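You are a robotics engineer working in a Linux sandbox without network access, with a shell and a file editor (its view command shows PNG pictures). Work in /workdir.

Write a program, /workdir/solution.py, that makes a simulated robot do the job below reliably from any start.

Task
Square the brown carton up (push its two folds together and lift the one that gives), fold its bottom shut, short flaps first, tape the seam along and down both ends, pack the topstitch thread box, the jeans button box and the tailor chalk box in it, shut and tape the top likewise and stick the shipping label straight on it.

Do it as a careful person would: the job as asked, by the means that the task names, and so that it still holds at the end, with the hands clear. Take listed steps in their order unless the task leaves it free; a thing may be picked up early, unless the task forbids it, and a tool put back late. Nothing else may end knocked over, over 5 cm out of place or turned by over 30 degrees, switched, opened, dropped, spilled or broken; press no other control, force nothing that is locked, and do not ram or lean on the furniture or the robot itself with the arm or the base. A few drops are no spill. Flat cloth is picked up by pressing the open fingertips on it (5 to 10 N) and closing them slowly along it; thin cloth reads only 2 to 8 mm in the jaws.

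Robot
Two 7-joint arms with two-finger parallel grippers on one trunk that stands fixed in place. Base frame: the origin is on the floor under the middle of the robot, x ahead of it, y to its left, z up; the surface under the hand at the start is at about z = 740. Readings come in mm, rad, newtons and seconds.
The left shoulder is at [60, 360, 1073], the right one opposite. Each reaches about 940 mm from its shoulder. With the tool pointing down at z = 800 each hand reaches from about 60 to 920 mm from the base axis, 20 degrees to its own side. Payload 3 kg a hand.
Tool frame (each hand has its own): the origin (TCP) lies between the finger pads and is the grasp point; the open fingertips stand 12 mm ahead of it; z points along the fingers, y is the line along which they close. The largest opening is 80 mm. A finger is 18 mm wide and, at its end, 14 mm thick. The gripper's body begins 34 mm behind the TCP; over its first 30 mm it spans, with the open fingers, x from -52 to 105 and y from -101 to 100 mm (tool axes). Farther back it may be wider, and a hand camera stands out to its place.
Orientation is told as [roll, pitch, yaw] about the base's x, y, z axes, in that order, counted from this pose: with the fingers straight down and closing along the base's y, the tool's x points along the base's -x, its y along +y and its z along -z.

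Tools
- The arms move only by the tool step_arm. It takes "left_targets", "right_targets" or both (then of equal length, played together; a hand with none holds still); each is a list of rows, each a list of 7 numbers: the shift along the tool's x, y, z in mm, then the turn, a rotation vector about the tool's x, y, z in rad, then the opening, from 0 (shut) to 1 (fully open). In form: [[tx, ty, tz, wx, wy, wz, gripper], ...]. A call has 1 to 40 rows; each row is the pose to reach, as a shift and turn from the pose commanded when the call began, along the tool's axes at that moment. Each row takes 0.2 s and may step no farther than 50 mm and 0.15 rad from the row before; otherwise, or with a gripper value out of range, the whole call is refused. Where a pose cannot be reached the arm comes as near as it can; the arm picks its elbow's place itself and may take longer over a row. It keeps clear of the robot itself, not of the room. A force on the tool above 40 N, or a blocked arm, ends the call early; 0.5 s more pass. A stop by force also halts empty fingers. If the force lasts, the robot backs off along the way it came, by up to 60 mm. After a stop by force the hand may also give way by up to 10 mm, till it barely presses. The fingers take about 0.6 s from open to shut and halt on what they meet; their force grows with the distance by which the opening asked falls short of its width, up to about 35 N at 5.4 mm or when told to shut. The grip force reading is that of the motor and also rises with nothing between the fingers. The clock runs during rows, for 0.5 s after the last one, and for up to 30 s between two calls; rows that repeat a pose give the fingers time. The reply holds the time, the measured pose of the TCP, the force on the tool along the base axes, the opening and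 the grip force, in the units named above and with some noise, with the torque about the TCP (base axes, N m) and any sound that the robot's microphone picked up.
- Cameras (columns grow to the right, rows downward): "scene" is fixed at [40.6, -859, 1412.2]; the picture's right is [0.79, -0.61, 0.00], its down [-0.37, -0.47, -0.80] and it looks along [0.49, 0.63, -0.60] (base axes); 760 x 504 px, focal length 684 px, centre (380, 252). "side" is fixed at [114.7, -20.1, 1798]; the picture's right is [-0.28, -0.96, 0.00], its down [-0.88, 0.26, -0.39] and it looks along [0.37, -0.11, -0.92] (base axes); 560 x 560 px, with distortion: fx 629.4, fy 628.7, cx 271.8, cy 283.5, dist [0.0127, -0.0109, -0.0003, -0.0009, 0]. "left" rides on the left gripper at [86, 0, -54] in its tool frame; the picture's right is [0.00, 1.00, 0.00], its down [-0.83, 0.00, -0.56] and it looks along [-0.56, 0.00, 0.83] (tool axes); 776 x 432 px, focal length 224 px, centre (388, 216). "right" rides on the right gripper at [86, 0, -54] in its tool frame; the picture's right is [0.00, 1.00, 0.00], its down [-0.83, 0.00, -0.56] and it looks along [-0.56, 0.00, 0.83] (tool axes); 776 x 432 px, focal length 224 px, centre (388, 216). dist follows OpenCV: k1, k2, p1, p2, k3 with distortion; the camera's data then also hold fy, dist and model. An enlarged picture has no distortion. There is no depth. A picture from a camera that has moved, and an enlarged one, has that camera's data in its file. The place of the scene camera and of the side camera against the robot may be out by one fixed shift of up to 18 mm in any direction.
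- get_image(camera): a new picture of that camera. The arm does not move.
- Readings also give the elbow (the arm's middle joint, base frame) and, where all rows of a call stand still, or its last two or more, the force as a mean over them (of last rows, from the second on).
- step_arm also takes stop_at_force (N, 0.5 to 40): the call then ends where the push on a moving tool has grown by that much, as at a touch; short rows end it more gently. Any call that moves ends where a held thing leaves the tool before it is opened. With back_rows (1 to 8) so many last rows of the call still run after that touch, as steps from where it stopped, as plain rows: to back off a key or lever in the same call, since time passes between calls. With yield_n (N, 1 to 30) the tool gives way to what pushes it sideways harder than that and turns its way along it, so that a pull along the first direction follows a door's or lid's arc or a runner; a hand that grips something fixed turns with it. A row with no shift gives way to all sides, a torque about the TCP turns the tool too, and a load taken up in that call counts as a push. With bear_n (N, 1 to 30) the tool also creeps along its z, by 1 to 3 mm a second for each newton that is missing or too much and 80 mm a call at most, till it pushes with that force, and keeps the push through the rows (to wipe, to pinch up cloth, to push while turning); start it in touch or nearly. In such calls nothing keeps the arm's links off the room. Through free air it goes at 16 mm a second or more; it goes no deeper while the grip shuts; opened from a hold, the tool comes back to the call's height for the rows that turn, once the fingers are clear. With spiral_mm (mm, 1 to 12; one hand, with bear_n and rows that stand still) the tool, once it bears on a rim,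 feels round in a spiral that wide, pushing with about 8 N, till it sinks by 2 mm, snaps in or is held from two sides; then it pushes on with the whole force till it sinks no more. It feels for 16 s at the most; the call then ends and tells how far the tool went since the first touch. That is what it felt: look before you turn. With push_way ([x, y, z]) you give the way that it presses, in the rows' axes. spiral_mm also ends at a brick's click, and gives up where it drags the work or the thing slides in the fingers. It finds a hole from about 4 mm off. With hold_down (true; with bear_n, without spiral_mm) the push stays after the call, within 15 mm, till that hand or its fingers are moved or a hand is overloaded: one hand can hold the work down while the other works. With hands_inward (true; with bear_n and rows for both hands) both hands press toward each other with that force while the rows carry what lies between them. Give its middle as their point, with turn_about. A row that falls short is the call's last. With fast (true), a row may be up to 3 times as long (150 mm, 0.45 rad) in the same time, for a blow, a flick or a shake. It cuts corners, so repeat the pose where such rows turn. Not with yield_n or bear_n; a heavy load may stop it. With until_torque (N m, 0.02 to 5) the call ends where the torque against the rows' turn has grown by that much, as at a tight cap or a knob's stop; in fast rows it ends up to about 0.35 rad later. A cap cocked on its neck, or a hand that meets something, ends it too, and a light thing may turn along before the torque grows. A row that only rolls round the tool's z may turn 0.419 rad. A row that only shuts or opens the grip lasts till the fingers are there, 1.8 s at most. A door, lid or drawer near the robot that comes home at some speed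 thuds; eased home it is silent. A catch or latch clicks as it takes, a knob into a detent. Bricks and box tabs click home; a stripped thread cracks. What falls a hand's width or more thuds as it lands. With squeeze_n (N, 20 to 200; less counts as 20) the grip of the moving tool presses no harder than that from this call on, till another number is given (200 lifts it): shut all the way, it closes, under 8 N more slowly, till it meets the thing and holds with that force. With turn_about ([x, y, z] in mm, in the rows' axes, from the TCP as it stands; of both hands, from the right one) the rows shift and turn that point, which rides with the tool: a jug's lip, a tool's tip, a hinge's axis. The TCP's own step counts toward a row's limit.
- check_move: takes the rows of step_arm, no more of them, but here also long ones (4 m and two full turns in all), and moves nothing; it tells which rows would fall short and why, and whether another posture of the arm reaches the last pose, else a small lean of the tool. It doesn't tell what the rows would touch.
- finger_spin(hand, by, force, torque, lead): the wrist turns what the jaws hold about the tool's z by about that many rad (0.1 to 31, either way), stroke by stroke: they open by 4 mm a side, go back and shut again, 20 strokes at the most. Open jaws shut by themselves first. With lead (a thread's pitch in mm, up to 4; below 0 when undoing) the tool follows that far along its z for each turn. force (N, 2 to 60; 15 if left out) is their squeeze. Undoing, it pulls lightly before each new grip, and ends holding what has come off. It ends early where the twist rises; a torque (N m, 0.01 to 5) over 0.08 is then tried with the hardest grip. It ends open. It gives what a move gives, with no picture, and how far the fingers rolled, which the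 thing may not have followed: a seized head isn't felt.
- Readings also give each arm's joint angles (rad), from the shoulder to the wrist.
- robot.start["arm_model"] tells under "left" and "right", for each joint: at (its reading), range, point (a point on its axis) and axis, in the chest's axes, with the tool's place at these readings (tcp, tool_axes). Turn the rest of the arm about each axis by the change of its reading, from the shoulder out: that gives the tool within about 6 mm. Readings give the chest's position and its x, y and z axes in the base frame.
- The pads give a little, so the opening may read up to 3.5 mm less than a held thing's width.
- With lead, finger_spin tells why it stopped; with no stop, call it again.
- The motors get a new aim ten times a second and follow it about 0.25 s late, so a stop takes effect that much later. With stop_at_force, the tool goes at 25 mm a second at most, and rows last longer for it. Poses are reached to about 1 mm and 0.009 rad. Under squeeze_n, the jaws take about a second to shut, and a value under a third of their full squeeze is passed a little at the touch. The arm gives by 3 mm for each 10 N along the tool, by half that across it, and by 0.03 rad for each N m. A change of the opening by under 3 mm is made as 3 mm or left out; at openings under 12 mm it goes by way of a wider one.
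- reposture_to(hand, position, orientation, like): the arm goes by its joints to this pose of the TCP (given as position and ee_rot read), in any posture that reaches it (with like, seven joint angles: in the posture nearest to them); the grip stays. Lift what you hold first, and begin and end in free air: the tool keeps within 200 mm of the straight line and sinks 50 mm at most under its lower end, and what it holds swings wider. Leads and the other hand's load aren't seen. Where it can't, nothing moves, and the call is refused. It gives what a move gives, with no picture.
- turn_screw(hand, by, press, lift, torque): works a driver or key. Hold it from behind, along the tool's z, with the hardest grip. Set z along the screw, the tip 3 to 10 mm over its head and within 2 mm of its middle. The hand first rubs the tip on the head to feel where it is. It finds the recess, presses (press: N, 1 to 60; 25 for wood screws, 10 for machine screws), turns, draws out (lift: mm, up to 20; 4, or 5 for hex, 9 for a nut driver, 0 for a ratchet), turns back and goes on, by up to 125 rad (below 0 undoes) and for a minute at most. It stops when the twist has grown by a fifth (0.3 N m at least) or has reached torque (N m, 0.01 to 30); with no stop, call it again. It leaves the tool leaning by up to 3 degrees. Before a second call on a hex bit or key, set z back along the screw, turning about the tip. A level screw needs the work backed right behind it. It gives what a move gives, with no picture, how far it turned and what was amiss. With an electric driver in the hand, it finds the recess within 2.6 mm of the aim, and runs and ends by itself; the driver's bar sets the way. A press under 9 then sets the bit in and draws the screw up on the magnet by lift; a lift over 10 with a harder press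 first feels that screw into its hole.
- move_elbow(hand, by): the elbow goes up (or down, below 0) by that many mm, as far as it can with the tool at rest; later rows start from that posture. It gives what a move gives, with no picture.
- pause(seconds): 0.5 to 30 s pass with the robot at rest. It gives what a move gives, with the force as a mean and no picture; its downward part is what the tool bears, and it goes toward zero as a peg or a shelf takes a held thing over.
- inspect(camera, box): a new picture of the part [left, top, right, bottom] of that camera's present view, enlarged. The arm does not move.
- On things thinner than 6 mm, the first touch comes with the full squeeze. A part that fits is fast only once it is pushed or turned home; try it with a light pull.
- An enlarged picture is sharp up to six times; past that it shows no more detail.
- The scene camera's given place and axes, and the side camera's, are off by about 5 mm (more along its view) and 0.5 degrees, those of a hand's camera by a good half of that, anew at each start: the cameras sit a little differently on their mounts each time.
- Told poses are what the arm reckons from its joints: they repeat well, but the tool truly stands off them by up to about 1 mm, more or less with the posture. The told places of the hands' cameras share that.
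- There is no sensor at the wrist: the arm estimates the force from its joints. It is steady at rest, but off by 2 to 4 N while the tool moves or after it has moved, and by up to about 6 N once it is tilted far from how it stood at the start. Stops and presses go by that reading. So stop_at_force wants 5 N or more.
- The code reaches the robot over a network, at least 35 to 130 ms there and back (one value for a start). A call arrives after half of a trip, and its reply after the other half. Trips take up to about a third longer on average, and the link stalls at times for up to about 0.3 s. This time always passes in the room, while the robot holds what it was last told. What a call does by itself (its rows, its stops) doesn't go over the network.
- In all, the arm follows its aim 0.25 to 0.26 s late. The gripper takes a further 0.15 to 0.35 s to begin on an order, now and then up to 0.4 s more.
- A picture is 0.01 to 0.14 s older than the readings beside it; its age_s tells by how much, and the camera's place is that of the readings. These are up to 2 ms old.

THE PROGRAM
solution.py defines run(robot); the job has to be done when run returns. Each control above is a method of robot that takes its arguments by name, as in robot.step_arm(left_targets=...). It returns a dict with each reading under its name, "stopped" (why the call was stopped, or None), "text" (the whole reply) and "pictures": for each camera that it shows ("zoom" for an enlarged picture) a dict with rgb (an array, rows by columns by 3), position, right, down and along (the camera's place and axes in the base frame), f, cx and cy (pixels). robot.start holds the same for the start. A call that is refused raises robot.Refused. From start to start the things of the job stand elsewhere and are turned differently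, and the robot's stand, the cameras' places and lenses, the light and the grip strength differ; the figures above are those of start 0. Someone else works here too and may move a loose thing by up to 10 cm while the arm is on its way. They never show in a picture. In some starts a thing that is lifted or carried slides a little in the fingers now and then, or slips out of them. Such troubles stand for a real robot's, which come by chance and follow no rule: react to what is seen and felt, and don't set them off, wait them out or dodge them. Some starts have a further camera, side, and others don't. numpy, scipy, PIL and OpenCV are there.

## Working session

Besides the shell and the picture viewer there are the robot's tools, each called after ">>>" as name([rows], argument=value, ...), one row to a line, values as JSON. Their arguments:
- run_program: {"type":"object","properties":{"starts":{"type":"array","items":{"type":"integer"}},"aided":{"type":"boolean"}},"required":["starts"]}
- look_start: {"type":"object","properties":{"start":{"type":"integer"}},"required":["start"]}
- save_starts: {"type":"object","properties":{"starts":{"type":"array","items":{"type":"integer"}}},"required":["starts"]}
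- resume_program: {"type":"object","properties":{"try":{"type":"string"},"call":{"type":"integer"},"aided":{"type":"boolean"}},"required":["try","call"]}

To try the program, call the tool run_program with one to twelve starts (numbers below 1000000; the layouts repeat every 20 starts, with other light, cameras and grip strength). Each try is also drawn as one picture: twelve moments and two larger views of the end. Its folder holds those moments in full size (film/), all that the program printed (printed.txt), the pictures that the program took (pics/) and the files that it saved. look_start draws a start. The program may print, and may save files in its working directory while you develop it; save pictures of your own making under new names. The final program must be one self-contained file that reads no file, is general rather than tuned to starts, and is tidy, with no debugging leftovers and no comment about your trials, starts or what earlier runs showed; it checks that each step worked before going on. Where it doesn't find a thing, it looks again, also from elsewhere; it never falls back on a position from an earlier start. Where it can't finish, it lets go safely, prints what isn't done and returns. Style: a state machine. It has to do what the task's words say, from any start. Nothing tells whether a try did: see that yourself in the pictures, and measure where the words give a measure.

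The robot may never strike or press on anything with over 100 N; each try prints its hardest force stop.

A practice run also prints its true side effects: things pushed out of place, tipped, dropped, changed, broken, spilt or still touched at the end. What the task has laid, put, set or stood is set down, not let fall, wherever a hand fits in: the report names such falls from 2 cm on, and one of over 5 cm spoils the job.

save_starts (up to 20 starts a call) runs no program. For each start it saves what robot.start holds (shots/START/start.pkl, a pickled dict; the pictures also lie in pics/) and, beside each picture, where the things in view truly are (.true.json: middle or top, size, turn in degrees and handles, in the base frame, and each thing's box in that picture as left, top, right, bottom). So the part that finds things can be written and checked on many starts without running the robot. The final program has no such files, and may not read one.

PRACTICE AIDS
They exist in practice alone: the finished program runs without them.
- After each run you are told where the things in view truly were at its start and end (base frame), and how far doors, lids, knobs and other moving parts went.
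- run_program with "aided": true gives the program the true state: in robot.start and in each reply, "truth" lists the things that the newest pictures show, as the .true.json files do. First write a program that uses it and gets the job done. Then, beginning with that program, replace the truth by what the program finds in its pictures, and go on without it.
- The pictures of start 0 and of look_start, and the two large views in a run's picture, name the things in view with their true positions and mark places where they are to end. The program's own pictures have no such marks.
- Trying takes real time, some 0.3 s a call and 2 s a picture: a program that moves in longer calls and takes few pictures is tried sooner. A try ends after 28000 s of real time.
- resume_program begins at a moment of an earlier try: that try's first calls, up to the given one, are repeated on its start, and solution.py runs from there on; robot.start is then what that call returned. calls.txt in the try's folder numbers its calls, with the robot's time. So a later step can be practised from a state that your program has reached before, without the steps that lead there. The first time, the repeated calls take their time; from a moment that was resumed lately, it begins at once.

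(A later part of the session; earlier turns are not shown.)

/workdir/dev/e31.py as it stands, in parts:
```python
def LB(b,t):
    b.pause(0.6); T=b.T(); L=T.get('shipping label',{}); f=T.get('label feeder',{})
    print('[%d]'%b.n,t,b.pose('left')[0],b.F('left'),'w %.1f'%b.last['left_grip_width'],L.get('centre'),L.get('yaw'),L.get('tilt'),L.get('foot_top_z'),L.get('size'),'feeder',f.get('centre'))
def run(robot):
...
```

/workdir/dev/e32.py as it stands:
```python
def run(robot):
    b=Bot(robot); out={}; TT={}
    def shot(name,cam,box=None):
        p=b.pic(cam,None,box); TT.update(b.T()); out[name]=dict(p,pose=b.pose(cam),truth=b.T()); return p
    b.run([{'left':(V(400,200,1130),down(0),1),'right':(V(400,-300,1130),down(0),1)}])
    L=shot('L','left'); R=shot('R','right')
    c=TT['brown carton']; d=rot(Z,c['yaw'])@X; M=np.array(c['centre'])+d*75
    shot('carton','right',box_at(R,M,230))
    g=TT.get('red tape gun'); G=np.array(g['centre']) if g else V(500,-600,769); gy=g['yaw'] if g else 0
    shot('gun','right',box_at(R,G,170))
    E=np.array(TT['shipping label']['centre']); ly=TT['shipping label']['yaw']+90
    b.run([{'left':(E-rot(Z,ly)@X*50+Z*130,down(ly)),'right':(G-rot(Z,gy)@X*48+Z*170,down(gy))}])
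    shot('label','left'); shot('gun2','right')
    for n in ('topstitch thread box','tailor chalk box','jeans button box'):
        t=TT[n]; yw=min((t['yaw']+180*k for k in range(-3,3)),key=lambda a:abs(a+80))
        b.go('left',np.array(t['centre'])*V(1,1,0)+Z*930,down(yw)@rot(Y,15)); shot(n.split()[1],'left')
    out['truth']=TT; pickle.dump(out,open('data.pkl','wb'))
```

>>> run_program(starts=[20,21,22,23,24,25,26,27,28,29], aided=true)

```text
start 20: the program ran to its end; ended at 15 s after 14 calls; force stops 0; side effects: none; picture: runs/051_start20/film.png
truly, at the start (base frame, mm): brown carton middle [402.0, -168.0, 742.0], turned -87.0 degrees; topstitch thread box middle [355.0, 170.0, 757.0], turned 100.0 degrees; brown carton inside top [358.0, -170.0, 818.0], turned -87.0 degrees; jeans button box middle [499.0, 115.0, 755.0], turned -80.0 degrees; tailor chalk box middle [446.0, 3.0, 752.0], turned 171.0 degrees; shipping label middle [582.0, -14.0, 815.0], turned -92.0 degrees; brown carton back wall middle [409.0, -317.0, 751.0], turned to 178.0 degrees (shut 90.0, open 0.0); brown carton back top flap middle [498.0, -313.0, 751.0], turned to 0.0 degrees (shut 90.0, open 0.0); brown carton right wall middle [411.0, -353.0, 744.0], turned to 2.0 degrees (shut 90.0, open 0.0); brown carton right top flap middle [496.0, -348.0, 744.0], turned to -0.0 degrees (shut 90.0, open 0.0); brown carton back bottom flap middle [321.0, -322.0, 751.0], turned to 0.0 degrees (shut 90.0, open 0.0); brown carton right bottom flap middle [326.0, -357.0, 744.0], turned to -0.0 degrees (shut 90.0, open 0.0); brown carton front top flap middle [491.0, -163.0, 742.0], turned to 0.0 degrees (shut 90.0, open 0.0); label feeder middle [608.0, -15.0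, 777.0], turned -92.0 degrees; brown carton left wall middle [401.0, -133.0, 748.0], turned to 2.0 degrees (shut 90.0, open 0.0); brown carton left top flap middle [485.0, -128.0, 748.0], turned to 0.0 degrees (shut 90.0, open 0.0)
truly, at the end (base frame, mm): brown carton middle [402.0, -168.0, 742.0], turned -87.0 degrees; topstitch thread box middle [355.0, 170.0, 757.0], turned 100.0 degrees; brown carton inside top [358.0, -170.0, 818.0], turned -87.0 degrees; jeans button box middle [499.0, 115.0, 755.0], turned -80.0 degrees; tailor chalk box middle [446.0, 3.0, 752.0], turned 171.0 degrees; shipping label middle [582.0, -14.0, 815.0], turned -92.0 degrees; red tape gun middle [522.0, -563.0, 769.0], turned 0.0 degrees; label feeder middle [608.0, -15.0, 777.0], turned -92.0 degrees; brown carton left top flap middle [485.0, -128.0, 748.0], turned to 0.0 degrees (shut 90.0, open 0.0); brown carton right wall middle [411.0, -353.0, 744.0], turned to 2.0 degrees (shut 90.0, open 0.0); brown carton right top flap middle [496.0, -348.0, 744.0], turned to -0.0 degrees (shut 90.0, open 0.0); brown carton left wall middle [401.0, -133.0, 748.0], turned to 2.0 degrees (shut 90.0, open 0.0); brown carton front top flap middle [491.0, -163.0, 742.0], turned to 0.0 degrees (shut 90.0, open 0.0); brown carton right bottom flap middle [326.0, -357.0, 744.0], turned to -0.0 degrees (shut 90.0, open 0.0); brown carton back wall middle [409.0, -317.0, 751.0], turned to 178.0 degrees (shut 90.0, open 0.0); brown carton back top flap middle [498.0, -313.0, 751.0], turned to 0.0 degrees (shut 90.0, open 0.0)
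truly, parts that move: brown carton back wall turns from 90 (shut) to 0 (open) degrees: 178 at the start, 178 to 178 on the way, 178 at the end; brown carton back top flap turns from 90 (shut) to 0 (open) degrees: 0 at the start, 0 to 0 on the way, 0 at the end; brown carton right wall turns from 90 (shut) to 0 (open) degrees: 2 at the start, 2 to 2 on the way, 2 at the end; brown carton right top flap turns from 90 (shut) to 0 (open) degrees: -0 at the start, -0 to -0 on the way, -0 at the end; brown carton back bottom flap turns from 90 (shut) to 0 (open) degrees: 0 at the start, 0 to 0 on the way, 0 at the end; brown carton right bottom flap turns from 90 (shut) to 0 (open) degrees: -0 at the start, -0 to -0 on the way, -0 at the end; brown carton front top flap turns from 90 (shut) to 0 (open) degrees: 0 at the start, 0 to 0 on the way, 0 at the end; brown carton left wall turns from 90 (shut) to 0 (open) degrees: 2 at the start, 2 to 2 on the way, 2 at the end

start 21: the program ran to its end; ended at 11 s after 14 calls; force stops 0; side effects: none; picture: runs/051_start21/film.png
truly, at the start (base frame, mm): brown carton middle [440.0, -229.0, 742.0], turned -103.0 degrees; topstitch thread box middle [494.0, 25.0, 757.0], turned -117.0 degrees; brown carton inside top [396.0, -220.0, 818.0], turned -103.0 degrees; jeans button box middle [375.0, -14.0, 755.0], turned -141.0 degrees; tailor chalk box middle [469.0, 181.0, 752.0], turned -109.0 degrees; shipping label middle [612.0, 140.0, 815.0], turned -117.0 degrees; brown carton back wall middle [407.0, -376.0, 751.0], turned to 178.0 degrees (shut 90.0, open 0.0); brown carton back top flap middle [494.0, -395.0, 751.0], turned to 0.0 degrees (shut 90.0, open 0.0); brown carton front top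 flap middle [526.0, -249.0, 742.0], turned to 0.0 degrees (shut 90.0, open 0.0); brown carton back bottom flap middle [320.0, -356.0, 751.0], turned to 0.0 degrees (shut 90.0, open 0.0); brown carton left wall middle [447.0, -195.0, 748.0], turned to 2.0 degrees (shut 90.0, open 0.0); brown carton left top flap middle [530.0, -214.0, 748.0], turned to 0.0 degrees (shut 90.0, open 0.0); brown carton front bottom flap middle [353.0, -210.0, 742.0], turned to 0.0 degrees (shut 90.0, open 0.0); brown carton left bottom flap middle [364.0, -177.0, 748.0], turned to 0.0 degrees (shut 90.0, open 0.0); label feeder middle [635.0, 128.0, 777.0], turned -117.0 degrees; red tape gun middle [545.0, -615.0, 769.0], turned 30.0 degrees
truly, at the end (base frame, mm): brown carton middle [440.0, -229.0, 742.0], turned -103.0 degrees; topstitch thread box middle [494.0, 25.0, 757.0], turned -117.0 degrees; brown carton inside top [396.0, -220.0, 818.0], turned -103.0 degrees; jeans button box middle [375.0, -14.0, 755.0], turned -141.0 degrees; tailor chalk box middle [469.0, 181.0, 752.0], turned -109.0 degrees; shipping label middle [612.0, 140.0, 815.0], turned -117.0 degrees; red tape gun middle [545.0, -615.0, 769.0], turned 30.0 degrees; brown carton left bottom flap middle [364.0, -177.0, 748.0], turned to 0.0 degrees (shut 90.0, open 0.0); brown carton right top flap middle [482.0, -428.0, 744.0], turned to -0.0 degrees (shut 90.0, open 0.0); brown carton left wall middle [447.0, -195.0, 748.0], turned to 2.0 degrees (shut 90.0, open 0.0); brown carton front bottom flap middle [353.0, -210.0, 742.0], turned to 0.0 degrees (shut 90.0, open 0.0); brown carton right wall middle [399.0, -410.0, 744.0], turned to 2.0 degrees (shut 90.0, open 0.0); brown carton back top flap middle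 [494.0, -395.0, 751.0], turned to 0.0 degrees (shut 90.0, open 0.0); brown carton back wall middle [407.0, -376.0, 751.0], turned to 178.0 degrees (shut 90.0, open 0.0); brown carton left top flap middle [530.0, -214.0, 748.0], turned to 0.0 degrees (shut 90.0, open 0.0); brown carton right bottom flap middle [317.0, -391.0, 744.0], turned to -0.0 degrees (shut 90.0, open 0.0)
truly, parts that move: brown carton back wall turns from 90 (shut) to 0 (open) degrees: 178 at the start, 178 to 178 on the way, 178 at the end; brown carton back top flap turns from 90 (shut) to 0 (open) degrees: 0 at the start, 0 to 0 on the way, 0 at the end; brown carton front top flap turns from 90 (shut) to 0 (open) degrees: 0 at the start, 0 to 0 on the way, 0 at the end; brown carton back bottom flap turns from 90 (shut) to 0 (open) degrees: 0 at the start, 0 to 0 on the way, 0 at the end; brown carton left wall turns from 90 (shut) to 0 (open) degrees: 2 at the start, 2 to 2 on the way, 2 at the end; brown carton left top flap turns from 90 (shut) to 0 (open) degrees: 0 at the start, 0 to 0 on the way, 0 at the end; brown carton front bottom flap turns from 90 (shut) to 0 (open) degrees: 0 at the start, 0 to 0 on the way, 0 at the end; brown carton left bottom flap turns from 90 (shut) to 0 (open) degrees: 0 at the start, 0 to 0 on the way, 0 at the end

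start 22: the program ran to its end; ended at 9 s after 14 calls; force stops 0; side effects: none; picture: runs/051_start22/film.png
truly, at the start (base frame, mm): brown carton middle [460.0, -181.0, 742.0], turned -91.0 degrees; topstitch thread box middle [519.0, -17.0, 757.0], turned 168.0 degrees; brown carton inside top [415.0, -181.0, 818.0], turned -91.0 degrees; jeans button box middle [390.0, -15.0, 755.0], turned -4.0 degrees; tailor chalk box middle [554.0, 108.0, 752.0], turned -10.0 degrees; shipping label middle [645.0, 30.0, 815.0], turned -90.0 degrees; label feeder middle [671.0, 30.0, 777.0], turned -90.0 degrees; brown carton back wall middle [459.0, -331.0, 751.0], turned to 178.0 degrees (shut 90.0, open 0.0); brown carton right wall middle [458.0, -367.0, 744.0], turned to 2.0 degrees (shut 90.0, open 0.0); brown carton back top flap middle [548.0, -332.0, 751.0], turned to 0.0 degrees (shut 90.0, open 0.0); brown carton back bottom flap middle [370.0, -331.0, 751.0], turned to 0.0 degrees (shut 90.0, open 0.0); brown carton right top flap middle [543.0, -367.0, 744.0], turned to -0.0 degrees (shut 90.0, open 0.0); brown carton right bottom flap middle [373.0, -366.0, 744.0], turned to -0.0 degrees (shut 90.0, open 0.0); brown carton front top flap middle [549.0, -182.0, 742.0], turned to 0.0 degrees (shut 90.0, open 0.0); brown carton left wall middle [460.0, -146.0, 748.0], turned to 2.0 degrees (shut 90.0, open 0.0); brown carton front bottom flap middle [371.0, -181.0, 742.0], turned to 0.0 degrees (shut 90.0, open 0.0)
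truly, at the end (base frame, mm): brown carton middle [460.0, -181.0, 742.0], turned -91.0 degrees; topstitch thread box middle [519.0, -17.0, 757.0], turned 168.0 degrees; brown carton inside top [415.0, -181.0, 818.0], turned -91.0 degrees; jeans button box middle [390.0, -15.0, 755.0], turned -4.0 degrees; tailor chalk box middle [554.0, 108.0, 752.0], turned -10.0 degrees; shipping label middle [645.0, 30.0, 815.0], turned -90.0 degrees; red tape gun middle [519.0, -621.0, 769.0], turned 10.0 degrees; brown carton left bottom flap middle [375.0, -146.0, 748.0], turned to 0.0 degrees (shut 90.0, open 0.0); brown carton left wall middle [460.0, -146.0, 748.0], turned to 2.0 degrees (shut 90.0, open 0.0); brown carton front bottom flap middle [371.0, -181.0, 742.0], turned to 0.0 degrees (shut 90.0, open 0.0); brown carton left top flap middle [545.0, -147.0, 748.0], turned to 0.0 degrees (shut 90.0, open 0.0); brown carton front top flap middle [549.0, -182.0, 742.0], turned to 0.0 degrees (shut 90.0, open 0.0); brown carton right wall middle [458.0, -367.0, 744.0], turned to 2.0 degrees (shut 90.0, open 0.0); brown carton right bottom flap middle [373.0, -366.0, 744.0], turned to -0.0 degrees (shut 90.0, open 0.0); brown carton right top flap middle [543.0, -367.0, 744.0], turned to -0.0 degrees (shut 90.0, open 0.0); label feeder middle [671.0, 30.0, 777.0], turned -90.0 degrees
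truly, parts that move: brown carton back wall turns from 90 (shut) to 0 (open) degrees: 178 at the start, 178 to 178 on the way, 178 at the end; brown carton right wall turns from 90 (shut) to 0 (open) degrees: 2 at the start, 2 to 2 on the way, 2 at the end; brown carton back top flap turns from 90 (shut) to 0 (open) degrees: 0 at the start, 0 to 0 on the way, 0 at the end; brown carton back bottom flap turns from 90 (shut) to 0 (open) degrees: 0 at the start, 0 to 0 on the way, 0 at the end; brown carton right top flap turns from 90 (shut) to 0 (open) degrees: -0 at the start, -0 to -0 on the way, -0 at the end; brown carton right bottom flap turns from 90 (shut) to 0 (open) degrees: -0 at the start, -0 to -0 on the way, -0 at the end; brown carton front top flap turns from 90 (shut) to 0 (open) degrees: 0 at the start, 0 to 0 on the way, 0 at the end; brown carton left wall turns from 90 (shut) to 0 (open) degrees: 2 at the start, 2 to 2 on the way, 2 at the end

start 23: the program ran to its end; ended at 13 s after 14 calls; force stops 0; side effects: none; picture: runs/051_start23/film.png
truly, at the start (base frame, mm): brown carton middle [480.0, -55.0, 742.0], turned -90.0 degrees; topstitch thread box middle [483.0, 117.0, 757.0], turned -94.0 degrees; brown carton inside top [435.0, -55.0, 818.0], turned -90.0 degrees; jeans button box middle [332.0, 104.0, 755.0], turned -104.0 degrees; tailor chalk box middle [342.0, 305.0, 752.0], turned -58.0 degrees; shipping label middle [645.0, 180.0, 815.0], turned -90.0 degrees; carton leaflet middle [864.0, -150.0, 873.0], turned -90.0 degrees; brown carton back top flap middle [569.0, -205.0, 751.0], turned to 0.0 degrees (shut 90.0, open 0.0); label feeder middle [671.0, 180.0, 777.0], turned -90.0 degrees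; brown carton right top flap middle [565.0, -240.0, 744.0], turned to -0.0 degrees (shut 90.0, open 0.0); brown carton front top flap middle [569.0, -55.0, 742.0], turned to 0.0 degrees (shut 90.0, open 0.0); brown carton left top flap middle [565.0, -20.0, 748.0], turned to 0.0 degrees (shut 90.0, open 0.0); brown carton back wall middle [480.0, -205.0, 751.0], turned to 178.0 degrees (shut 90.0, open 0.0); brown carton right wall middle [480.0, -240.0, 744.0], turned to 2.0 degrees (shut 90.0, open 0.0); brown carton left wall middle [480.0, -20.0, 748.0], turned to 2.0 degrees (shut 90.0, open 0.0); brown carton back bottom flap middle [391.0, -205.0, 751.0], turned to 0.0 degrees (shut 90.0, open 0.0)
truly, at the end (base frame, mm): brown carton middle [480.0, -55.0, 742.0], turned -90.0 degrees; topstitch thread box middle [483.0, 117.0, 757.0], turned -94.0 degrees; brown carton inside top [435.0, -55.0, 818.0], turned -90.0 degrees; jeans button box middle [332.0, 104.0, 755.0], turned -104.0 degrees; tailor chalk box middle [342.0, 305.0, 752.0], turned -58.0 degrees; shipping label middle [645.0, 180.0, 815.0], turned -90.0 degrees; red tape gun middle [519.0, -471.0, 769.0], turned 10.0 degrees; brown carton left bottom flap middle [395.0, -20.0, 748.0], turned to 0.0 degrees (shut 90.0, open 0.0); brown carton front bottom flap middle [391.0, -55.0, 742.0], turned to 0.0 degrees (shut 90.0, open 0.0); brown carton left wall middle [480.0, -20.0, 748.0], turned to 2.0 degrees (shut 90.0, open 0.0); brown carton right wall middle [480.0, -240.0, 744.0], turned to 2.0 degrees (shut 90.0, open 0.0); brown carton right bottom flap middle [395.0, -240.0, 744.0], turned to -0.0 degrees (shut 90.0, open 0.0); brown carton left top flap middle [565.0, -20.0, 748.0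], turned to 0.0 degrees (shut 90.0, open 0.0); brown carton right top flap middle [565.0, -240.0, 744.0], turned to -0.0 degrees (shut 90.0, open 0.0); brown carton back wall middle [480.0, -205.0, 751.0], turned to 178.0 degrees (shut 90.0, open 0.0); brown carton front top flap middle [569.0, -55.0, 742.0], turned to 0.0 degrees (shut 90.0, open 0.0)
truly, parts that move: brown carton back top flap turns from 90 (shut) to 0 (open) degrees: 0 at the start, 0 to 0 on the way, 0 at the end; brown carton right top flap turns from 90 (shut) to 0 (open) degrees: -0 at the start, -0 to -0 on the way, -0 at the end; brown carton front top flap turns from 90 (shut) to 0 (open) degrees: 0 at the start, 0 to 0 on the way, 0 at the end; brown carton left top flap turns from 90 (shut) to 0 (open) degrees: 0 at the start, 0 to 0 on the way, 0 at the end; brown carton back wall turns from 90 (shut) to 0 (open) degrees: 178 at the start, 178 to 178 on the way, 178 at the end; brown carton right wall turns from 90 (shut) to 0 (open) degrees: 2 at the start, 2 to 2 on the way, 2 at the end; brown carton left wall turns from 90 (shut) to 0 (open) degrees: 2 at the start, 2 to 2 on the way, 2 at the end; brown carton back bottom flap turns from 90 (shut) to 0 (open) degrees: 0 at the start, 0 to 0 on the way, 0 at the end

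start 24: the program ran to its end; ended at 15 s after 14 calls; force stops 0; side effects: none; picture: runs/051_start24/film.png
truly, at the start (base frame, mm): brown carton middle [579.0, -286.0, 742.0], turned -61.0 degrees; topstitch thread box middle [588.0, 53.0, 757.0], turned 92.0 degrees; brown carton inside top [540.0, -308.0, 818.0], turned -61.0 degrees; jeans button box middle [459.0, -42.0, 755.0], turned 141.0 degrees; tailor chalk box middle [472.0, 129.0, 752.0], turned -99.0 degrees; shipping label middle [722.0, -48.0, 815.0], turned -63.0 degrees; brown carton left bottom flap middle [488.0, -297.0, 748.0], turned to 0.0 degrees (shut 90.0, open 0.0); brown carton front bottom flap middle [502.0, -329.0, 742.0], turned to 0.1 degrees (shut 90.0, open 0.0); brown carton back bottom flap middle [574.0, -461.0, 751.0], turned to 0.0 degrees (shut 90.0, open 0.0); brown carton left wall middle [562.0, -256.0, 748.0], turned to 2.0 degrees (shut 90.0, open 0.0); brown carton right bottom flap middle [595.0, -489.0, 744.0], turned to 0.0 degrees (shut 90.0, open 0.0); brown carton back wall middle [652.0, -418.0, 751.0], turned to 178.0 degrees (shut 90.0, open 0.0); label feeder middle [745.0, -36.0, 777.0], turned -63.0 degrees; brown carton left top flap middle [637.0, -214.0, 748.0], turned to 0.0 degrees (shut 90.0, open 0.0); brown carton front top flap middle [657.0, -243.0, 742.0], turned to 0.0 degrees (shut 90.0, open 0.0); brown carton back top flap middle [730.0, -374.0, 751.0], turned to -0.1 degrees (shut 90.0, open 0.0)
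truly, at the end (base frame, mm): brown carton middle [579.0, -286.0, 742.0], turned -61.0 degrees; topstitch thread box middle [588.0, 53.0, 757.0], turned 92.0 degrees; brown carton inside top [540.0, -308.0, 818.0], turned -61.0 degrees; jeans button box middle [459.0, -42.0, 755.0], turned 141.0 degrees; tailor chalk box middle [472.0, 129.0, 752.0], turned -99.0 degrees; shipping label middle [722.0, -48.0, 815.0], turned -63.0 degrees; red tape gun middle [625.0, -628.0, 769.0], turned 22.0 degrees; brown carton back bottom flap middle [574.0, -461.0, 751.0], turned to 0.0 degrees (shut 90.0, open 0.0); brown carton right bottom flap middle [595.0, -489.0, 744.0], turned to 0.0 degrees (shut 90.0, open 0.0); brown carton left wall middle [562.0, -256.0, 748.0], turned to 2.0 degrees (shut 90.0, open 0.0); brown carton left top flap middle [637.0, -214.0, 748.0], turned to 0.0 degrees (shut 90.0, open 0.0); brown carton left bottom flap middle [488.0, -297.0, 748.0], turned to 0.0 degrees (shut 90.0, open 0.0); label feeder middle [745.0, -36.0, 777.0], turned -63.0 degrees; brown carton back wall middle [652.0, -418.0, 751.0], turned to 178.0 degrees (shut 90.0, open 0.0); brown carton front top flap middle [657.0, -243.0, 742.0], turned to 0.0 degrees (shut 90.0, open 0.0); brown carton front bottom flap middle [502.0, -329.0, 742.0], turned to 0.1 degrees (shut 90.0, open 0.0)
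truly, parts that move: brown carton left bottom flap turns from 90 (shut) to 0 (open) degrees: 0 at the start, 0 to 0 on the way, 0 at the end; brown carton front bottom flap turns from 90 (shut) to 0 (open) degrees: 0.1 at the start, 0.1 to 0.1 on the way, 0.1 at the end; brown carton back bottom flap turns from 90 (shut) to 0 (open) degrees: 0 at the start, 0 to 0 on the way, 0 at the end; brown carton left wall turns from 90 (shut) to 0 (open) degrees: 2 at the start, 2 to 2 on the way, 2 at the end; brown carton right bottom flap turns from 90 (shut) to 0 (open) degrees: 0 at the start, 0 to 0 on the way, 0 at the end; brown carton back wall turns from 90 (shut) to 0 (open) degrees: 178 at the start, 178 to 178 on the way, 178 at the end; brown carton left top flap turns from 90 (shut) to 0 (open) degrees: 0 at the start, 0 to 0 on the way, 0 at the end; brown carton front top flap turns from 90 (shut) to 0 (open) degrees: 0 at the start, 0 to 0 on the way, 0 at the end

start 25: the program ran to its end; ended at 10 s after 14 calls; force stops 0; side effects: none; picture: runs/051_start25/film.png
truly, at the start (base frame, mm): brown carton middle [434.0, -122.0, 742.0], turned -110.0 degrees; topstitch thread box middle [316.0, 88.0, 757.0], turned 5.0 degrees; brown carton inside top [392.0, -106.0, 818.0], turned -110.0 degrees; jeans button box middle [504.0, 209.0, 755.0], turned -3.0 degrees; tailor chalk box middle [340.0, 180.0, 752.0], turned -8.0 degrees; shipping label middle [512.0, 93.0, 815.0], turned -80.0 degrees; brown carton left top flap middle [526.0, -118.0, 748.0], turned to 0.0 degrees (shut 90.0, open 0.0); brown carton front top flap middle [517.0, -152.0, 742.0], turned to 0.0 degrees (shut 90.0, open 0.0); brown carton left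 wall middle [446.0, -89.0, 748.0], turned to 2.0 degrees (shut 90.0, open 0.0); brown carton back top flap middle [466.0, -293.0, 751.0], turned to 0.0 degrees (shut 90.0, open 0.0); label feeder middle [537.0, 98.0, 777.0], turned -80.0 degrees; brown carton back wall middle [382.0, -262.0, 751.0], turned to 178.0 degrees (shut 90.0, open 0.0); brown carton right top flap middle [450.0, -325.0, 744.0], turned to -0.0 degrees (shut 90.0, open 0.0); brown carton left bottom flap middle [367.0, -59.0, 748.0], turned to 0.0 degrees (shut 90.0, open 0.0); brown carton front bottom flap middle [351.0, -91.0, 742.0], turned to 0.0 degrees (shut 90.0, open 0.0); brown carton right wall middle [370.0, -295.0, 744.0], turned to 2.0 degrees (shut 90.0, open 0.0)
truly, at the end (base frame, mm): brown carton middle [434.0, -122.0, 742.0], turned -110.0 degrees; topstitch thread box middle [316.0, 88.0, 757.0], turned 5.0 degrees; brown carton inside top [392.0, -106.0, 818.0], turned -110.0 degrees; jeans button box middle [504.0, 209.0, 755.0], turned -3.0 degrees; tailor chalk box middle [340.0, 180.0, 752.0], turned -8.0 degrees; shipping label middle [512.0, 93.0, 815.0], turned -80.0 degrees; label feeder middle [537.0, 98.0, 777.0], turned -80.0 degrees; red tape gun middle [524.0, -599.0, 769.0], turned 3.0 degrees; brown carton right top flap middle [450.0, -325.0, 744.0], turned to -0.0 degrees (shut 90.0, open 0.0); brown carton left bottom flap middle [367.0, -59.0, 748.0], turned to 0.0 degrees (shut 90.0, open 0.0); brown carton left wall middle [446.0, -89.0, 748.0], turned to 2.0 degrees (shut 90.0, open 0.0); brown carton back top flap middle [466.0, -293.0, 751.0], turned to 0.0 degrees (shut 90.0, open 0.0); brown carton right wall middle [370.0, -295.0, 744.0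], turned to 2.0 degrees (shut 90.0, open 0.0); brown carton left top flap middle [526.0, -118.0, 748.0], turned to 0.0 degrees (shut 90.0, open 0.0); brown carton front bottom flap middle [351.0, -91.0, 742.0], turned to 0.0 degrees (shut 90.0, open 0.0); brown carton back wall middle [382.0, -262.0, 751.0], turned to 178.0 degrees (shut 90.0, open 0.0)
truly, parts that move: brown carton left top flap turns from 90 (shut) to 0 (open) degrees: 0 at the start, 0 to 0 on the way, 0 at the end; brown carton front top flap turns from 90 (shut) to 0 (open) degrees: 0 at the start, 0 to 0 on the way, 0 at the end; brown carton left wall turns from 90 (shut) to 0 (open) degrees: 2 at the start, 2 to 2 on the way, 2 at the end; brown carton back top flap turns from 90 (shut) to 0 (open) degrees: 0 at the start, 0 to 0 on the way, 0 at the end; brown carton back wall turns from 90 (shut) to 0 (open) degrees: 178 at the start, 178 to 178 on the way, 178 at the end; brown carton right top flap turns from 90 (shut) to 0 (open) degrees: -0 at the start, -0 to -0 on the way, -0 at the end; brown carton left bottom flap turns from 90 (shut) to 0 (open) degrees: 0 at the start, 0 to 0 on the way, 0 at the end; brown carton front bottom flap turns from 90 (shut) to 0 (open) degrees: 0 at the start, 0 to 0 on the way, 0 at the end

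start 26: the program ran to its end; ended at 12 s after 14 calls; force stops 0; side effects: none; picture: runs/051_start26/film.png
truly, at the start (base frame, mm): brown carton middle [429.0, -121.0, 742.0], turned -84.0 degrees; topstitch thread box middle [499.0, 205.0, 757.0], turned 114.0 degrees; brown carton inside top [384.0, -125.0, 818.0], turned -84.0 degrees; jeans button box middle [325.0, 55.0, 755.0], turned -26.0 degrees; tailor chalk box middle [364.0, 217.0, 752.0], turned 80.0 degrees; shipping label middle [650.0, 109.0, 815.0], turned -86.0 degrees; carton leaflet middle [818.0, -275.0, 873.0], turned -91.0 degrees; brown carton back top flap middle [533.0, -260.0, 751.0], turned to 0.0 degrees (shut 90.0, open 0.0); brown carton right top flap middle [533.0, -295.0, 744.0], turned to -0.0 degrees (shut 90.0, open 0.0); brown carton front top flap middle [517.0, -111.0, 742.0], turned to 0.0 degrees (shut 90.0, open 0.0); brown carton back wall middle [445.0, -270.0, 751.0], turned to 178.0 degrees (shut 90.0, open 0.0); brown carton right wall middle [449.0, -305.0, 744.0], turned to 2.0 degrees (shut 90.0, open 0.0); brown carton left top flap middle [509.0, -77.0, 748.0], turned to 0.0 degrees (shut 90.0, open 0.0); brown carton left wall middle [425.0, -86.0, 748.0], turned to 2.0 degrees (shut 90.0, open 0.0); label feeder middle [675.0, 111.0, 777.0], turned -86.0 degrees; red tape gun middle [483.0, -515.0, 769.0], turned -12.0 degrees
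truly, at the end (base frame, mm): brown carton middle [429.0, -121.0, 742.0], turned -84.0 degrees; topstitch thread box middle [499.0, 205.0, 757.0], turned 114.0 degrees; brown carton inside top [384.0, -125.0, 818.0], turned -84.0 degrees; jeans button box middle [325.0, 55.0, 755.0], turned -26.0 degrees; tailor chalk box middle [364.0, 217.0, 752.0], turned 80.0 degrees; shipping label middle [650.0, 109.0, 815.0], turned -86.0 degrees; red tape gun middle [483.0, -515.0, 769.0], turned -12.0 degrees; brown carton left bottom flap middle [341.0, -95.0, 748.0], turned to 0.0 degrees (shut 90.0, open 0.0); brown carton left wall middle [425.0, -86.0, 748.0], turned to 2.0 degrees (shut 90.0, open 0.0); brown carton front bottom flap middle [340.0, -130.0, 742.0], turned to 0.0 degrees (shut 90.0, open 0.0); brown carton right wall middle [449.0, -305.0, 744.0], turned to 2.0 degrees (shut 90.0, open 0.0); brown carton right bottom flap middle [364.0, -314.0, 744.0], turned to -0.0 degrees (shut 90.0, open 0.0); brown carton left top flap middle [509.0, -77.0, 748.0], turned to 0.0 degrees (shut 90.0, open 0.0); brown carton back wall middle [445.0, -270.0, 751.0], turned to 178.0 degrees (shut 90.0, open 0.0); brown carton right top flap middle [533.0, -295.0, 744.0], turned to -0.0 degrees (shut 90.0, open 0.0); brown carton back bottom flap middle [357.0, -279.0, 751.0], turned to 0.0 degrees (shut 90.0, open 0.0)
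truly, parts that move: brown carton back top flap turns from 90 (shut) to 0 (open) degrees: 0 at the start, 0 to 0 on the way, 0 at the end; brown carton right top flap turns from 90 (shut) to 0 (open) degrees: -0 at the start, -0 to -0 on the way, -0 at the end; brown carton front top flap turns from 90 (shut) to 0 (open) degrees: 0 at the start, 0 to 0 on the way, 0 at the end; brown carton back wall turns from 90 (shut) to 0 (open) degrees: 178 at the start, 178 to 178 on the way, 178 at the end; brown carton right wall turns from 90 (shut) to 0 (open) degrees: 2 at the start, 2 to 2 on the way, 2 at the end; brown carton left top flap turns from 90 (shut) to 0 (open) degrees: 0 at the start, 0 to 0 on the way, 0 at the end; brown carton left wall turns from 90 (shut) to 0 (open) degrees: 2 at the start, 2 to 2 on the way, 2 at the end; brown carton back bottom flap turns from 90 (shut) to 0 (open) degrees: 0 at the start, 0 to 0 on the way, 0 at the end

start 27: the program ran to its end; ended at 14 s after 14 calls; force stops 0; side effects: none; picture: runs/051_start27/film.png
truly, at the start (base frame, mm): brown carton middle [485.0, -200.0, 742.0], turned -90.0 degrees; topstitch thread box middle [515.0, 164.0, 757.0], turned 78.0 degrees; brown carton inside top [440.0, -200.0, 818.0], turned -90.0 degrees; jeans button box middle [348.0, -5.0, 755.0], turned -48.0 degrees; tailor chalk box middle [327.0, 236.0, 752.0], turned 91.0 degrees; shipping label middle [595.0, 80.0, 815.0], turned -90.0 degrees; label feeder middle [621.0, 80.0, 777.0], turned -90.0 degrees; brown carton back wall middle [485.0, -350.0, 751.0], turned to 178.0 degrees (shut 90.0, open 0.0); brown carton back top flap middle [574.0, -350.0, 751.0], turned to 0.0 degrees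 (shut 90.0, open 0.0); brown carton back bottom flap middle [396.0, -350.0, 751.0], turned to 0.0 degrees (shut 90.0, open 0.0); brown carton right wall middle [485.0, -385.0, 744.0], turned to 2.0 degrees (shut 90.0, open 0.0); brown carton left wall middle [485.0, -165.0, 748.0], turned to 2.0 degrees (shut 90.0, open 0.0); brown carton right top flap middle [570.0, -385.0, 744.0], turned to -0.0 degrees (shut 90.0, open 0.0); brown carton right bottom flap middle [400.0, -385.0, 744.0], turned to -0.0 degrees (shut 90.0, open 0.0); brown carton front top flap middle [574.0, -200.0, 742.0], turned to 0.0 degrees (shut 90.0, open 0.0); brown carton front bottom flap middle [396.0, -200.0, 742.0], turned to 0.0 degrees (shut 90.0, open 0.0)
truly, at the end (base frame, mm): brown carton middle [485.0, -200.0, 742.0], turned -90.0 degrees; topstitch thread box middle [515.0, 164.0, 757.0], turned 78.0 degrees; brown carton inside top [440.0, -200.0, 818.0], turned -90.0 degrees; jeans button box middle [348.0, -5.0, 755.0], turned -48.0 degrees; tailor chalk box middle [327.0, 236.0, 752.0], turned 91.0 degrees; shipping label middle [595.0, 80.0, 815.0], turned -90.0 degrees; red tape gun middle [469.0, -571.0, 769.0], turned 10.0 degrees; brown carton left bottom flap middle [400.0, -165.0, 748.0], turned to 0.0 degrees (shut 90.0, open 0.0); brown carton front bottom flap middle [396.0, -200.0, 742.0], turned to 0.0 degrees (shut 90.0, open 0.0); brown carton left wall middle [485.0, -165.0, 748.0], turned to 2.0 degrees (shut 90.0, open 0.0); brown carton right wall middle [485.0, -385.0, 744.0], turned to 2.0 degrees (shut 90.0, open 0.0); brown carton right bottom flap middle [400.0, -385.0, 744.0], turned to -0.0 degrees (shut 90.0, open 0.0); brown carton right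 top flap middle [570.0, -385.0, 744.0], turned to -0.0 degrees (shut 90.0, open 0.0); brown carton back wall middle [485.0, -350.0, 751.0], turned to 178.0 degrees (shut 90.0, open 0.0); brown carton back bottom flap middle [396.0, -350.0, 751.0], turned to 0.0 degrees (shut 90.0, open 0.0); label feeder middle [621.0, 80.0, 777.0], turned -90.0 degrees
truly, parts that move: brown carton back wall turns from 90 (shut) to 0 (open) degrees: 178 at the start, 178 to 178 on the way, 178 at the end; brown carton back top flap turns from 90 (shut) to 0 (open) degrees: 0 at the start, 0 to 0 on the way, 0 at the end; brown carton back bottom flap turns from 90 (shut) to 0 (open) degrees: 0 at the start, 0 to 0 on the way, 0 at the end; brown carton right wall turns from 90 (shut) to 0 (open) degrees: 2 at the start, 2 to 2 on the way, 2 at the end; brown carton left wall turns from 90 (shut) to 0 (open) degrees: 2 at the start, 2 to 2 on the way, 2 at the end; brown carton right top flap turns from 90 (shut) to 0 (open) degrees: -0 at the start, -0 to -0 on the way, -0 at the end; brown carton right bottom flap turns from 90 (shut) to 0 (open) degrees: -0 at the start, -0 to -0 on the way, -0 at the end; brown carton front top flap turns from 90 (shut) to 0 (open) degrees: 0 at the start, 0 to 0 on the way, 0 at the end

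start 28: the program ran to its end; ended at 13 s after 14 calls; force stops 0; side effects: none; picture: runs/051_start28/film.png
truly, at the start (base frame, mm): brown carton middle [483.0, -200.0, 742.0], turned -95.0 degrees; topstitch thread box middle [549.0, 104.0, 757.0], turned -21.0 degrees; brown carton inside top [438.0, -196.0, 818.0], turned -95.0 degrees; jeans button box middle [470.0, -25.0, 755.0], turned 157.0 degrees; tailor chalk box middle [404.0, 185.0, 752.0], turned 96.0 degrees; shipping label middle [665.0, 32.0, 815.0], turned -92.0 degrees; brown carton back top flap middle [559.0, -356.0, 751.0], turned to 0.0 degrees (shut 90.0, open 0.0); brown carton back wall middle [470.0, -349.0, 751.0], turned to 178.0 degrees (shut 90.0, open 0.0); red tape gun middle [521.0, -542.0, 769.0], turned 17.0 degrees; brown carton front top flap middle [571.0, -207.0, 742.0], turned to 0.0 degrees (shut 90.0, open 0.0); carton leaflet middle [834.0, -323.0, 873.0], turned -98.0 degrees; brown carton left top flap middle [570.0, -172.0, 748.0], turned to 0.0 degrees (shut 90.0, open 0.0); brown carton back bottom flap middle [382.0, -342.0, 751.0], turned to 0.0 degrees (shut 90.0, open 0.0); label feeder middle [691.0, 32.0, 777.0], turned -92.0 degrees; brown carton left wall middle [486.0, -165.0, 748.0], turned to 2.0 degrees (shut 90.0, open 0.0); brown carton front bottom flap middle [394.0, -192.0, 742.0], turned to 0.0 degrees (shut 90.0, open 0.0)
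truly, at the end (base frame, mm): brown carton middle [483.0, -200.0, 742.0], turned -95.0 degrees; topstitch thread box middle [549.0, 104.0, 757.0], turned -21.0 degrees; brown carton inside top [438.0, -196.0, 818.0], turned -95.0 degrees; jeans button box middle [470.0, -25.0, 755.0], turned 157.0 degrees; tailor chalk box middle [404.0, 185.0, 752.0], turned 96.0 degrees; shipping label middle [665.0, 32.0, 815.0], turned -92.0 degrees; red tape gun middle [521.0, -542.0, 769.0], turned 17.0 degrees; brown carton left wall middle [486.0, -165.0, 748.0], turned to 2.0 degrees (shut 90.0, open 0.0); brown carton left bottom flap middle [401.0, -158.0, 748.0], turned to 0.0 degrees (shut 90.0, open 0.0); brown carton left top flap middle [570.0, -172.0, 748.0], turned to 0.0 degrees (shut 90.0, open 0.0); brown carton front bottom flap middle [394.0, -192.0, 742.0], turned to 0.0 degrees (shut 90.0, open 0.0); label feeder middle [691.0, 32.0, 777.0], turned -92.0 degrees; brown carton front top flap middle [571.0, -207.0, 742.0], turned to 0.0 degrees (shut 90.0, open 0.0); brown carton right wall middle [467.0, -384.0, 744.0], turned to 2.0 degrees (shut 90.0, open 0.0); brown carton right top flap middle [552.0, -391.0, 744.0], turned to -0.0 degrees (shut 90.0, open 0.0); brown carton right bottom flap middle [383.0, -377.0, 744.0], turned to -0.0 degrees (shut 90.0, open 0.0)
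truly, parts that move: brown carton back top flap turns from 90 (shut) to 0 (open) degrees: 0 at the start, 0 to 0 on the way, 0 at the end; brown carton back wall turns from 90 (shut) to 0 (open) degrees: 178 at the start, 178 to 178 on the way, 178 at the end; brown carton front top flap turns from 90 (shut) to 0 (open) degrees: 0 at the start, 0 to 0 on the way, 0 at the end; brown carton left top flap turns from 90 (shut) to 0 (open) degrees: 0 at the start, 0 to 0 on the way, 0 at the end; brown carton back bottom flap turns from 90 (shut) to 0 (open) degrees: 0 at the start, 0 to 0 on the way, 0 at the end; brown carton left wall turns from 90 (shut) to 0 (open) degrees: 2 at the start, 2 to 2 on the way, 2 at the end; brown carton front bottom flap turns from 90 (shut) to 0 (open) degrees: 0 at the start, 0 to 0 on the way, 0 at the end; brown carton left bottom flap turns from 90 (shut) to 0 (open) degrees: 0 at the start, 0 to 0 on the way, 0 at the end

start 29: the program ran to its end; ended at 16 s after 14 calls; force stops 0; side effects: none; picture: runs/051_start29/film.png
truly, at the start (base frame, mm): brown carton middle [517.0, -285.0, 742.0], turned -104.0 degrees; topstitch thread box middle [574.0, -51.0, 757.0], turned -120.0 degrees; brown carton inside top [474.0, -274.0, 818.0], turned -104.0 degrees; jeans button box middle [569.0, 154.0, 755.0], turned 174.0 degrees; tailor chalk box middle [427.0, -60.0, 752.0], turned 35.0 degrees; shipping label middle [684.0, 29.0, 815.0], turned -81.0 degrees; brown carton back bottom flap middle [395.0, -409.0, 751.0], turned to 0.0 degrees (shut 90.0, open 0.0); brown carton right bottom flap middle [391.0, -444.0, 744.0], turned to -0.0 degrees (shut 90.0, open 0.0); brown carton back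 wall middle [481.0, -430.0, 751.0], turned to 178.0 degrees (shut 90.0, open 0.0); brown carton front bottom flap middle [431.0, -263.0, 742.0], turned to 0.0 degrees (shut 90.0, open 0.0); brown carton right wall middle [473.0, -465.0, 744.0], turned to 2.0 degrees (shut 90.0, open 0.0); brown carton left bottom flap middle [443.0, -230.0, 748.0], turned to 0.0 degrees (shut 90.0, open 0.0); brown carton left wall middle [526.0, -251.0, 748.0], turned to 2.0 degrees (shut 90.0, open 0.0); brown carton back top flap middle [568.0, -452.0, 751.0], turned to 0.0 degrees (shut 90.0, open 0.0); brown carton right top flap middle [555.0, -485.0, 744.0], turned to -0.0 degrees (shut 90.0, open 0.0); brown carton front top flap middle [604.0, -306.0, 742.0], turned to 0.0 degrees (shut 90.0, open 0.0)
truly, at the end (base frame, mm): brown carton middle [517.0, -285.0, 742.0], turned -104.0 degrees; topstitch thread box middle [574.0, -51.0, 757.0], turned -120.0 degrees; brown carton inside top [474.0, -274.0, 818.0], turned -104.0 degrees; jeans button box middle [569.0, 154.0, 755.0], turned 174.0 degrees; tailor chalk box middle [427.0, -60.0, 752.0], turned 35.0 degrees; shipping label middle [684.0, 29.0, 815.0], turned -81.0 degrees; red tape gun middle [550.0, -661.0, 769.0], turned 24.0 degrees; brown carton right wall middle [473.0, -465.0, 744.0], turned to 2.0 degrees (shut 90.0, open 0.0); label feeder middle [709.0, 33.0, 777.0], turned -81.0 degrees; brown carton right top flap middle [555.0, -485.0, 744.0], turned to -0.0 degrees (shut 90.0, open 0.0); brown carton back wall middle [481.0, -430.0, 751.0], turned to 178.0 degrees (shut 90.0, open 0.0); brown carton right bottom flap middle [391.0, -444.0, 744.0], turned to -0.0 degrees (shut 90.0, open 0.0);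 brown carton back top flap middle [568.0, -452.0, 751.0], turned to 0.0 degrees (shut 90.0, open 0.0); brown carton back bottom flap middle [395.0, -409.0, 751.0], turned to 0.0 degrees (shut 90.0, open 0.0); brown carton front top flap middle [604.0, -306.0, 742.0], turned to 0.0 degrees (shut 90.0, open 0.0); brown carton front bottom flap middle [431.0, -263.0, 742.0], turned to 0.0 degrees (shut 90.0, open 0.0)
truly, parts that move: brown carton back bottom flap turns from 90 (shut) to 0 (open) degrees: 0 at the start, 0 to 0 on the way, 0 at the end; brown carton right bottom flap turns from 90 (shut) to 0 (open) degrees: -0 at the start, -0 to -0 on the way, -0 at the end; brown carton back wall turns from 90 (shut) to 0 (open) degrees: 178 at the start, 178 to 178 on the way, 178 at the end; brown carton front bottom flap turns from 90 (shut) to 0 (open) degrees: 0 at the start, 0 to 0 on the way, 0 at the end; brown carton right wall turns from 90 (shut) to 0 (open) degrees: 2 at the start, 2 to 2 on the way, 2 at the end; brown carton left bottom flap turns from 90 (shut) to 0 (open) degrees: 0 at the start, 0 to 0 on the way, 0 at the end; brown carton left wall turns from 90 (shut) to 0 (open) degrees: 2 at the start, 2 to 2 on the way, 2 at the end; brown carton back top flap turns from 90 (shut) to 0 (open) degrees: 0 at the start, 0 to 0 on the way, 0 at the end
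```

```bash
cd /workdir; mkdir -p data; for s in 20 21 22 23 24 25 26 27 28 29; do cp runs/051_start$s/data.pkl data/s$s.pkl; done; ls -la data | head -4; df -h /workdir | tail -1
python3 - <<'E'
import pickle,cv2,numpy as np
ims=[]
for s in range(20,30):
    d=pickle.load(open(f'data/s{s}.pkl','rb')); im=cv2.resize(d['R']['rgb'][:,:,::-1][::-1,::-1][100:],None,fx=0.8,fy=0.8,interpolation=cv2.INTER_AREA).copy(); cv2.putText(im,str(s),(5,20),0,0.7,(0,255,0),2); ims.append(im)
    l=d['truth'].get('carton leaflet'); print(s,l and (l['centre'],l['yaw'],l['size']),d['carton']['rgb'].shape,d['truth']['red tape gun']['foot_top_z'])
ims+= [ims[0]*0]*2
cv2.imwrite('v/a.png',np.vstack([np.hstack(ims[i:i+3]) for i in range(0,12,3)]))
E
```

```text
total 88752
drwxr-xr-x  2 agent agent    4096 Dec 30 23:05 .
drwxr-xr-x 10 agent agent    4096 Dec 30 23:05 ..
-rw-r--r--  1 agent agent 9085761 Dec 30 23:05 s20.pkl
/dev/vda        252G  2.4G   79G   3% /
20 None (432, 776, 3) [740.0, 798.0]
21 None (432, 776, 3) [740.0, 798.0]
22 None (432, 776, 3) [740.0, 798.0]
23 None (432, 776, 3) [740.0, 798.0]
24 None (432, 776, 3) [740.0, 798.0]
25 None (432, 776, 3) [740.0, 798.0]
26 None (432, 776, 3) [740.0, 798.0]
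27 None (432, 776, 3) [740.0, 798.0]
28 None (432, 776, 3) [740.0, 798.0]
29 None (432, 776, 3) [740.0, 798.0]
```

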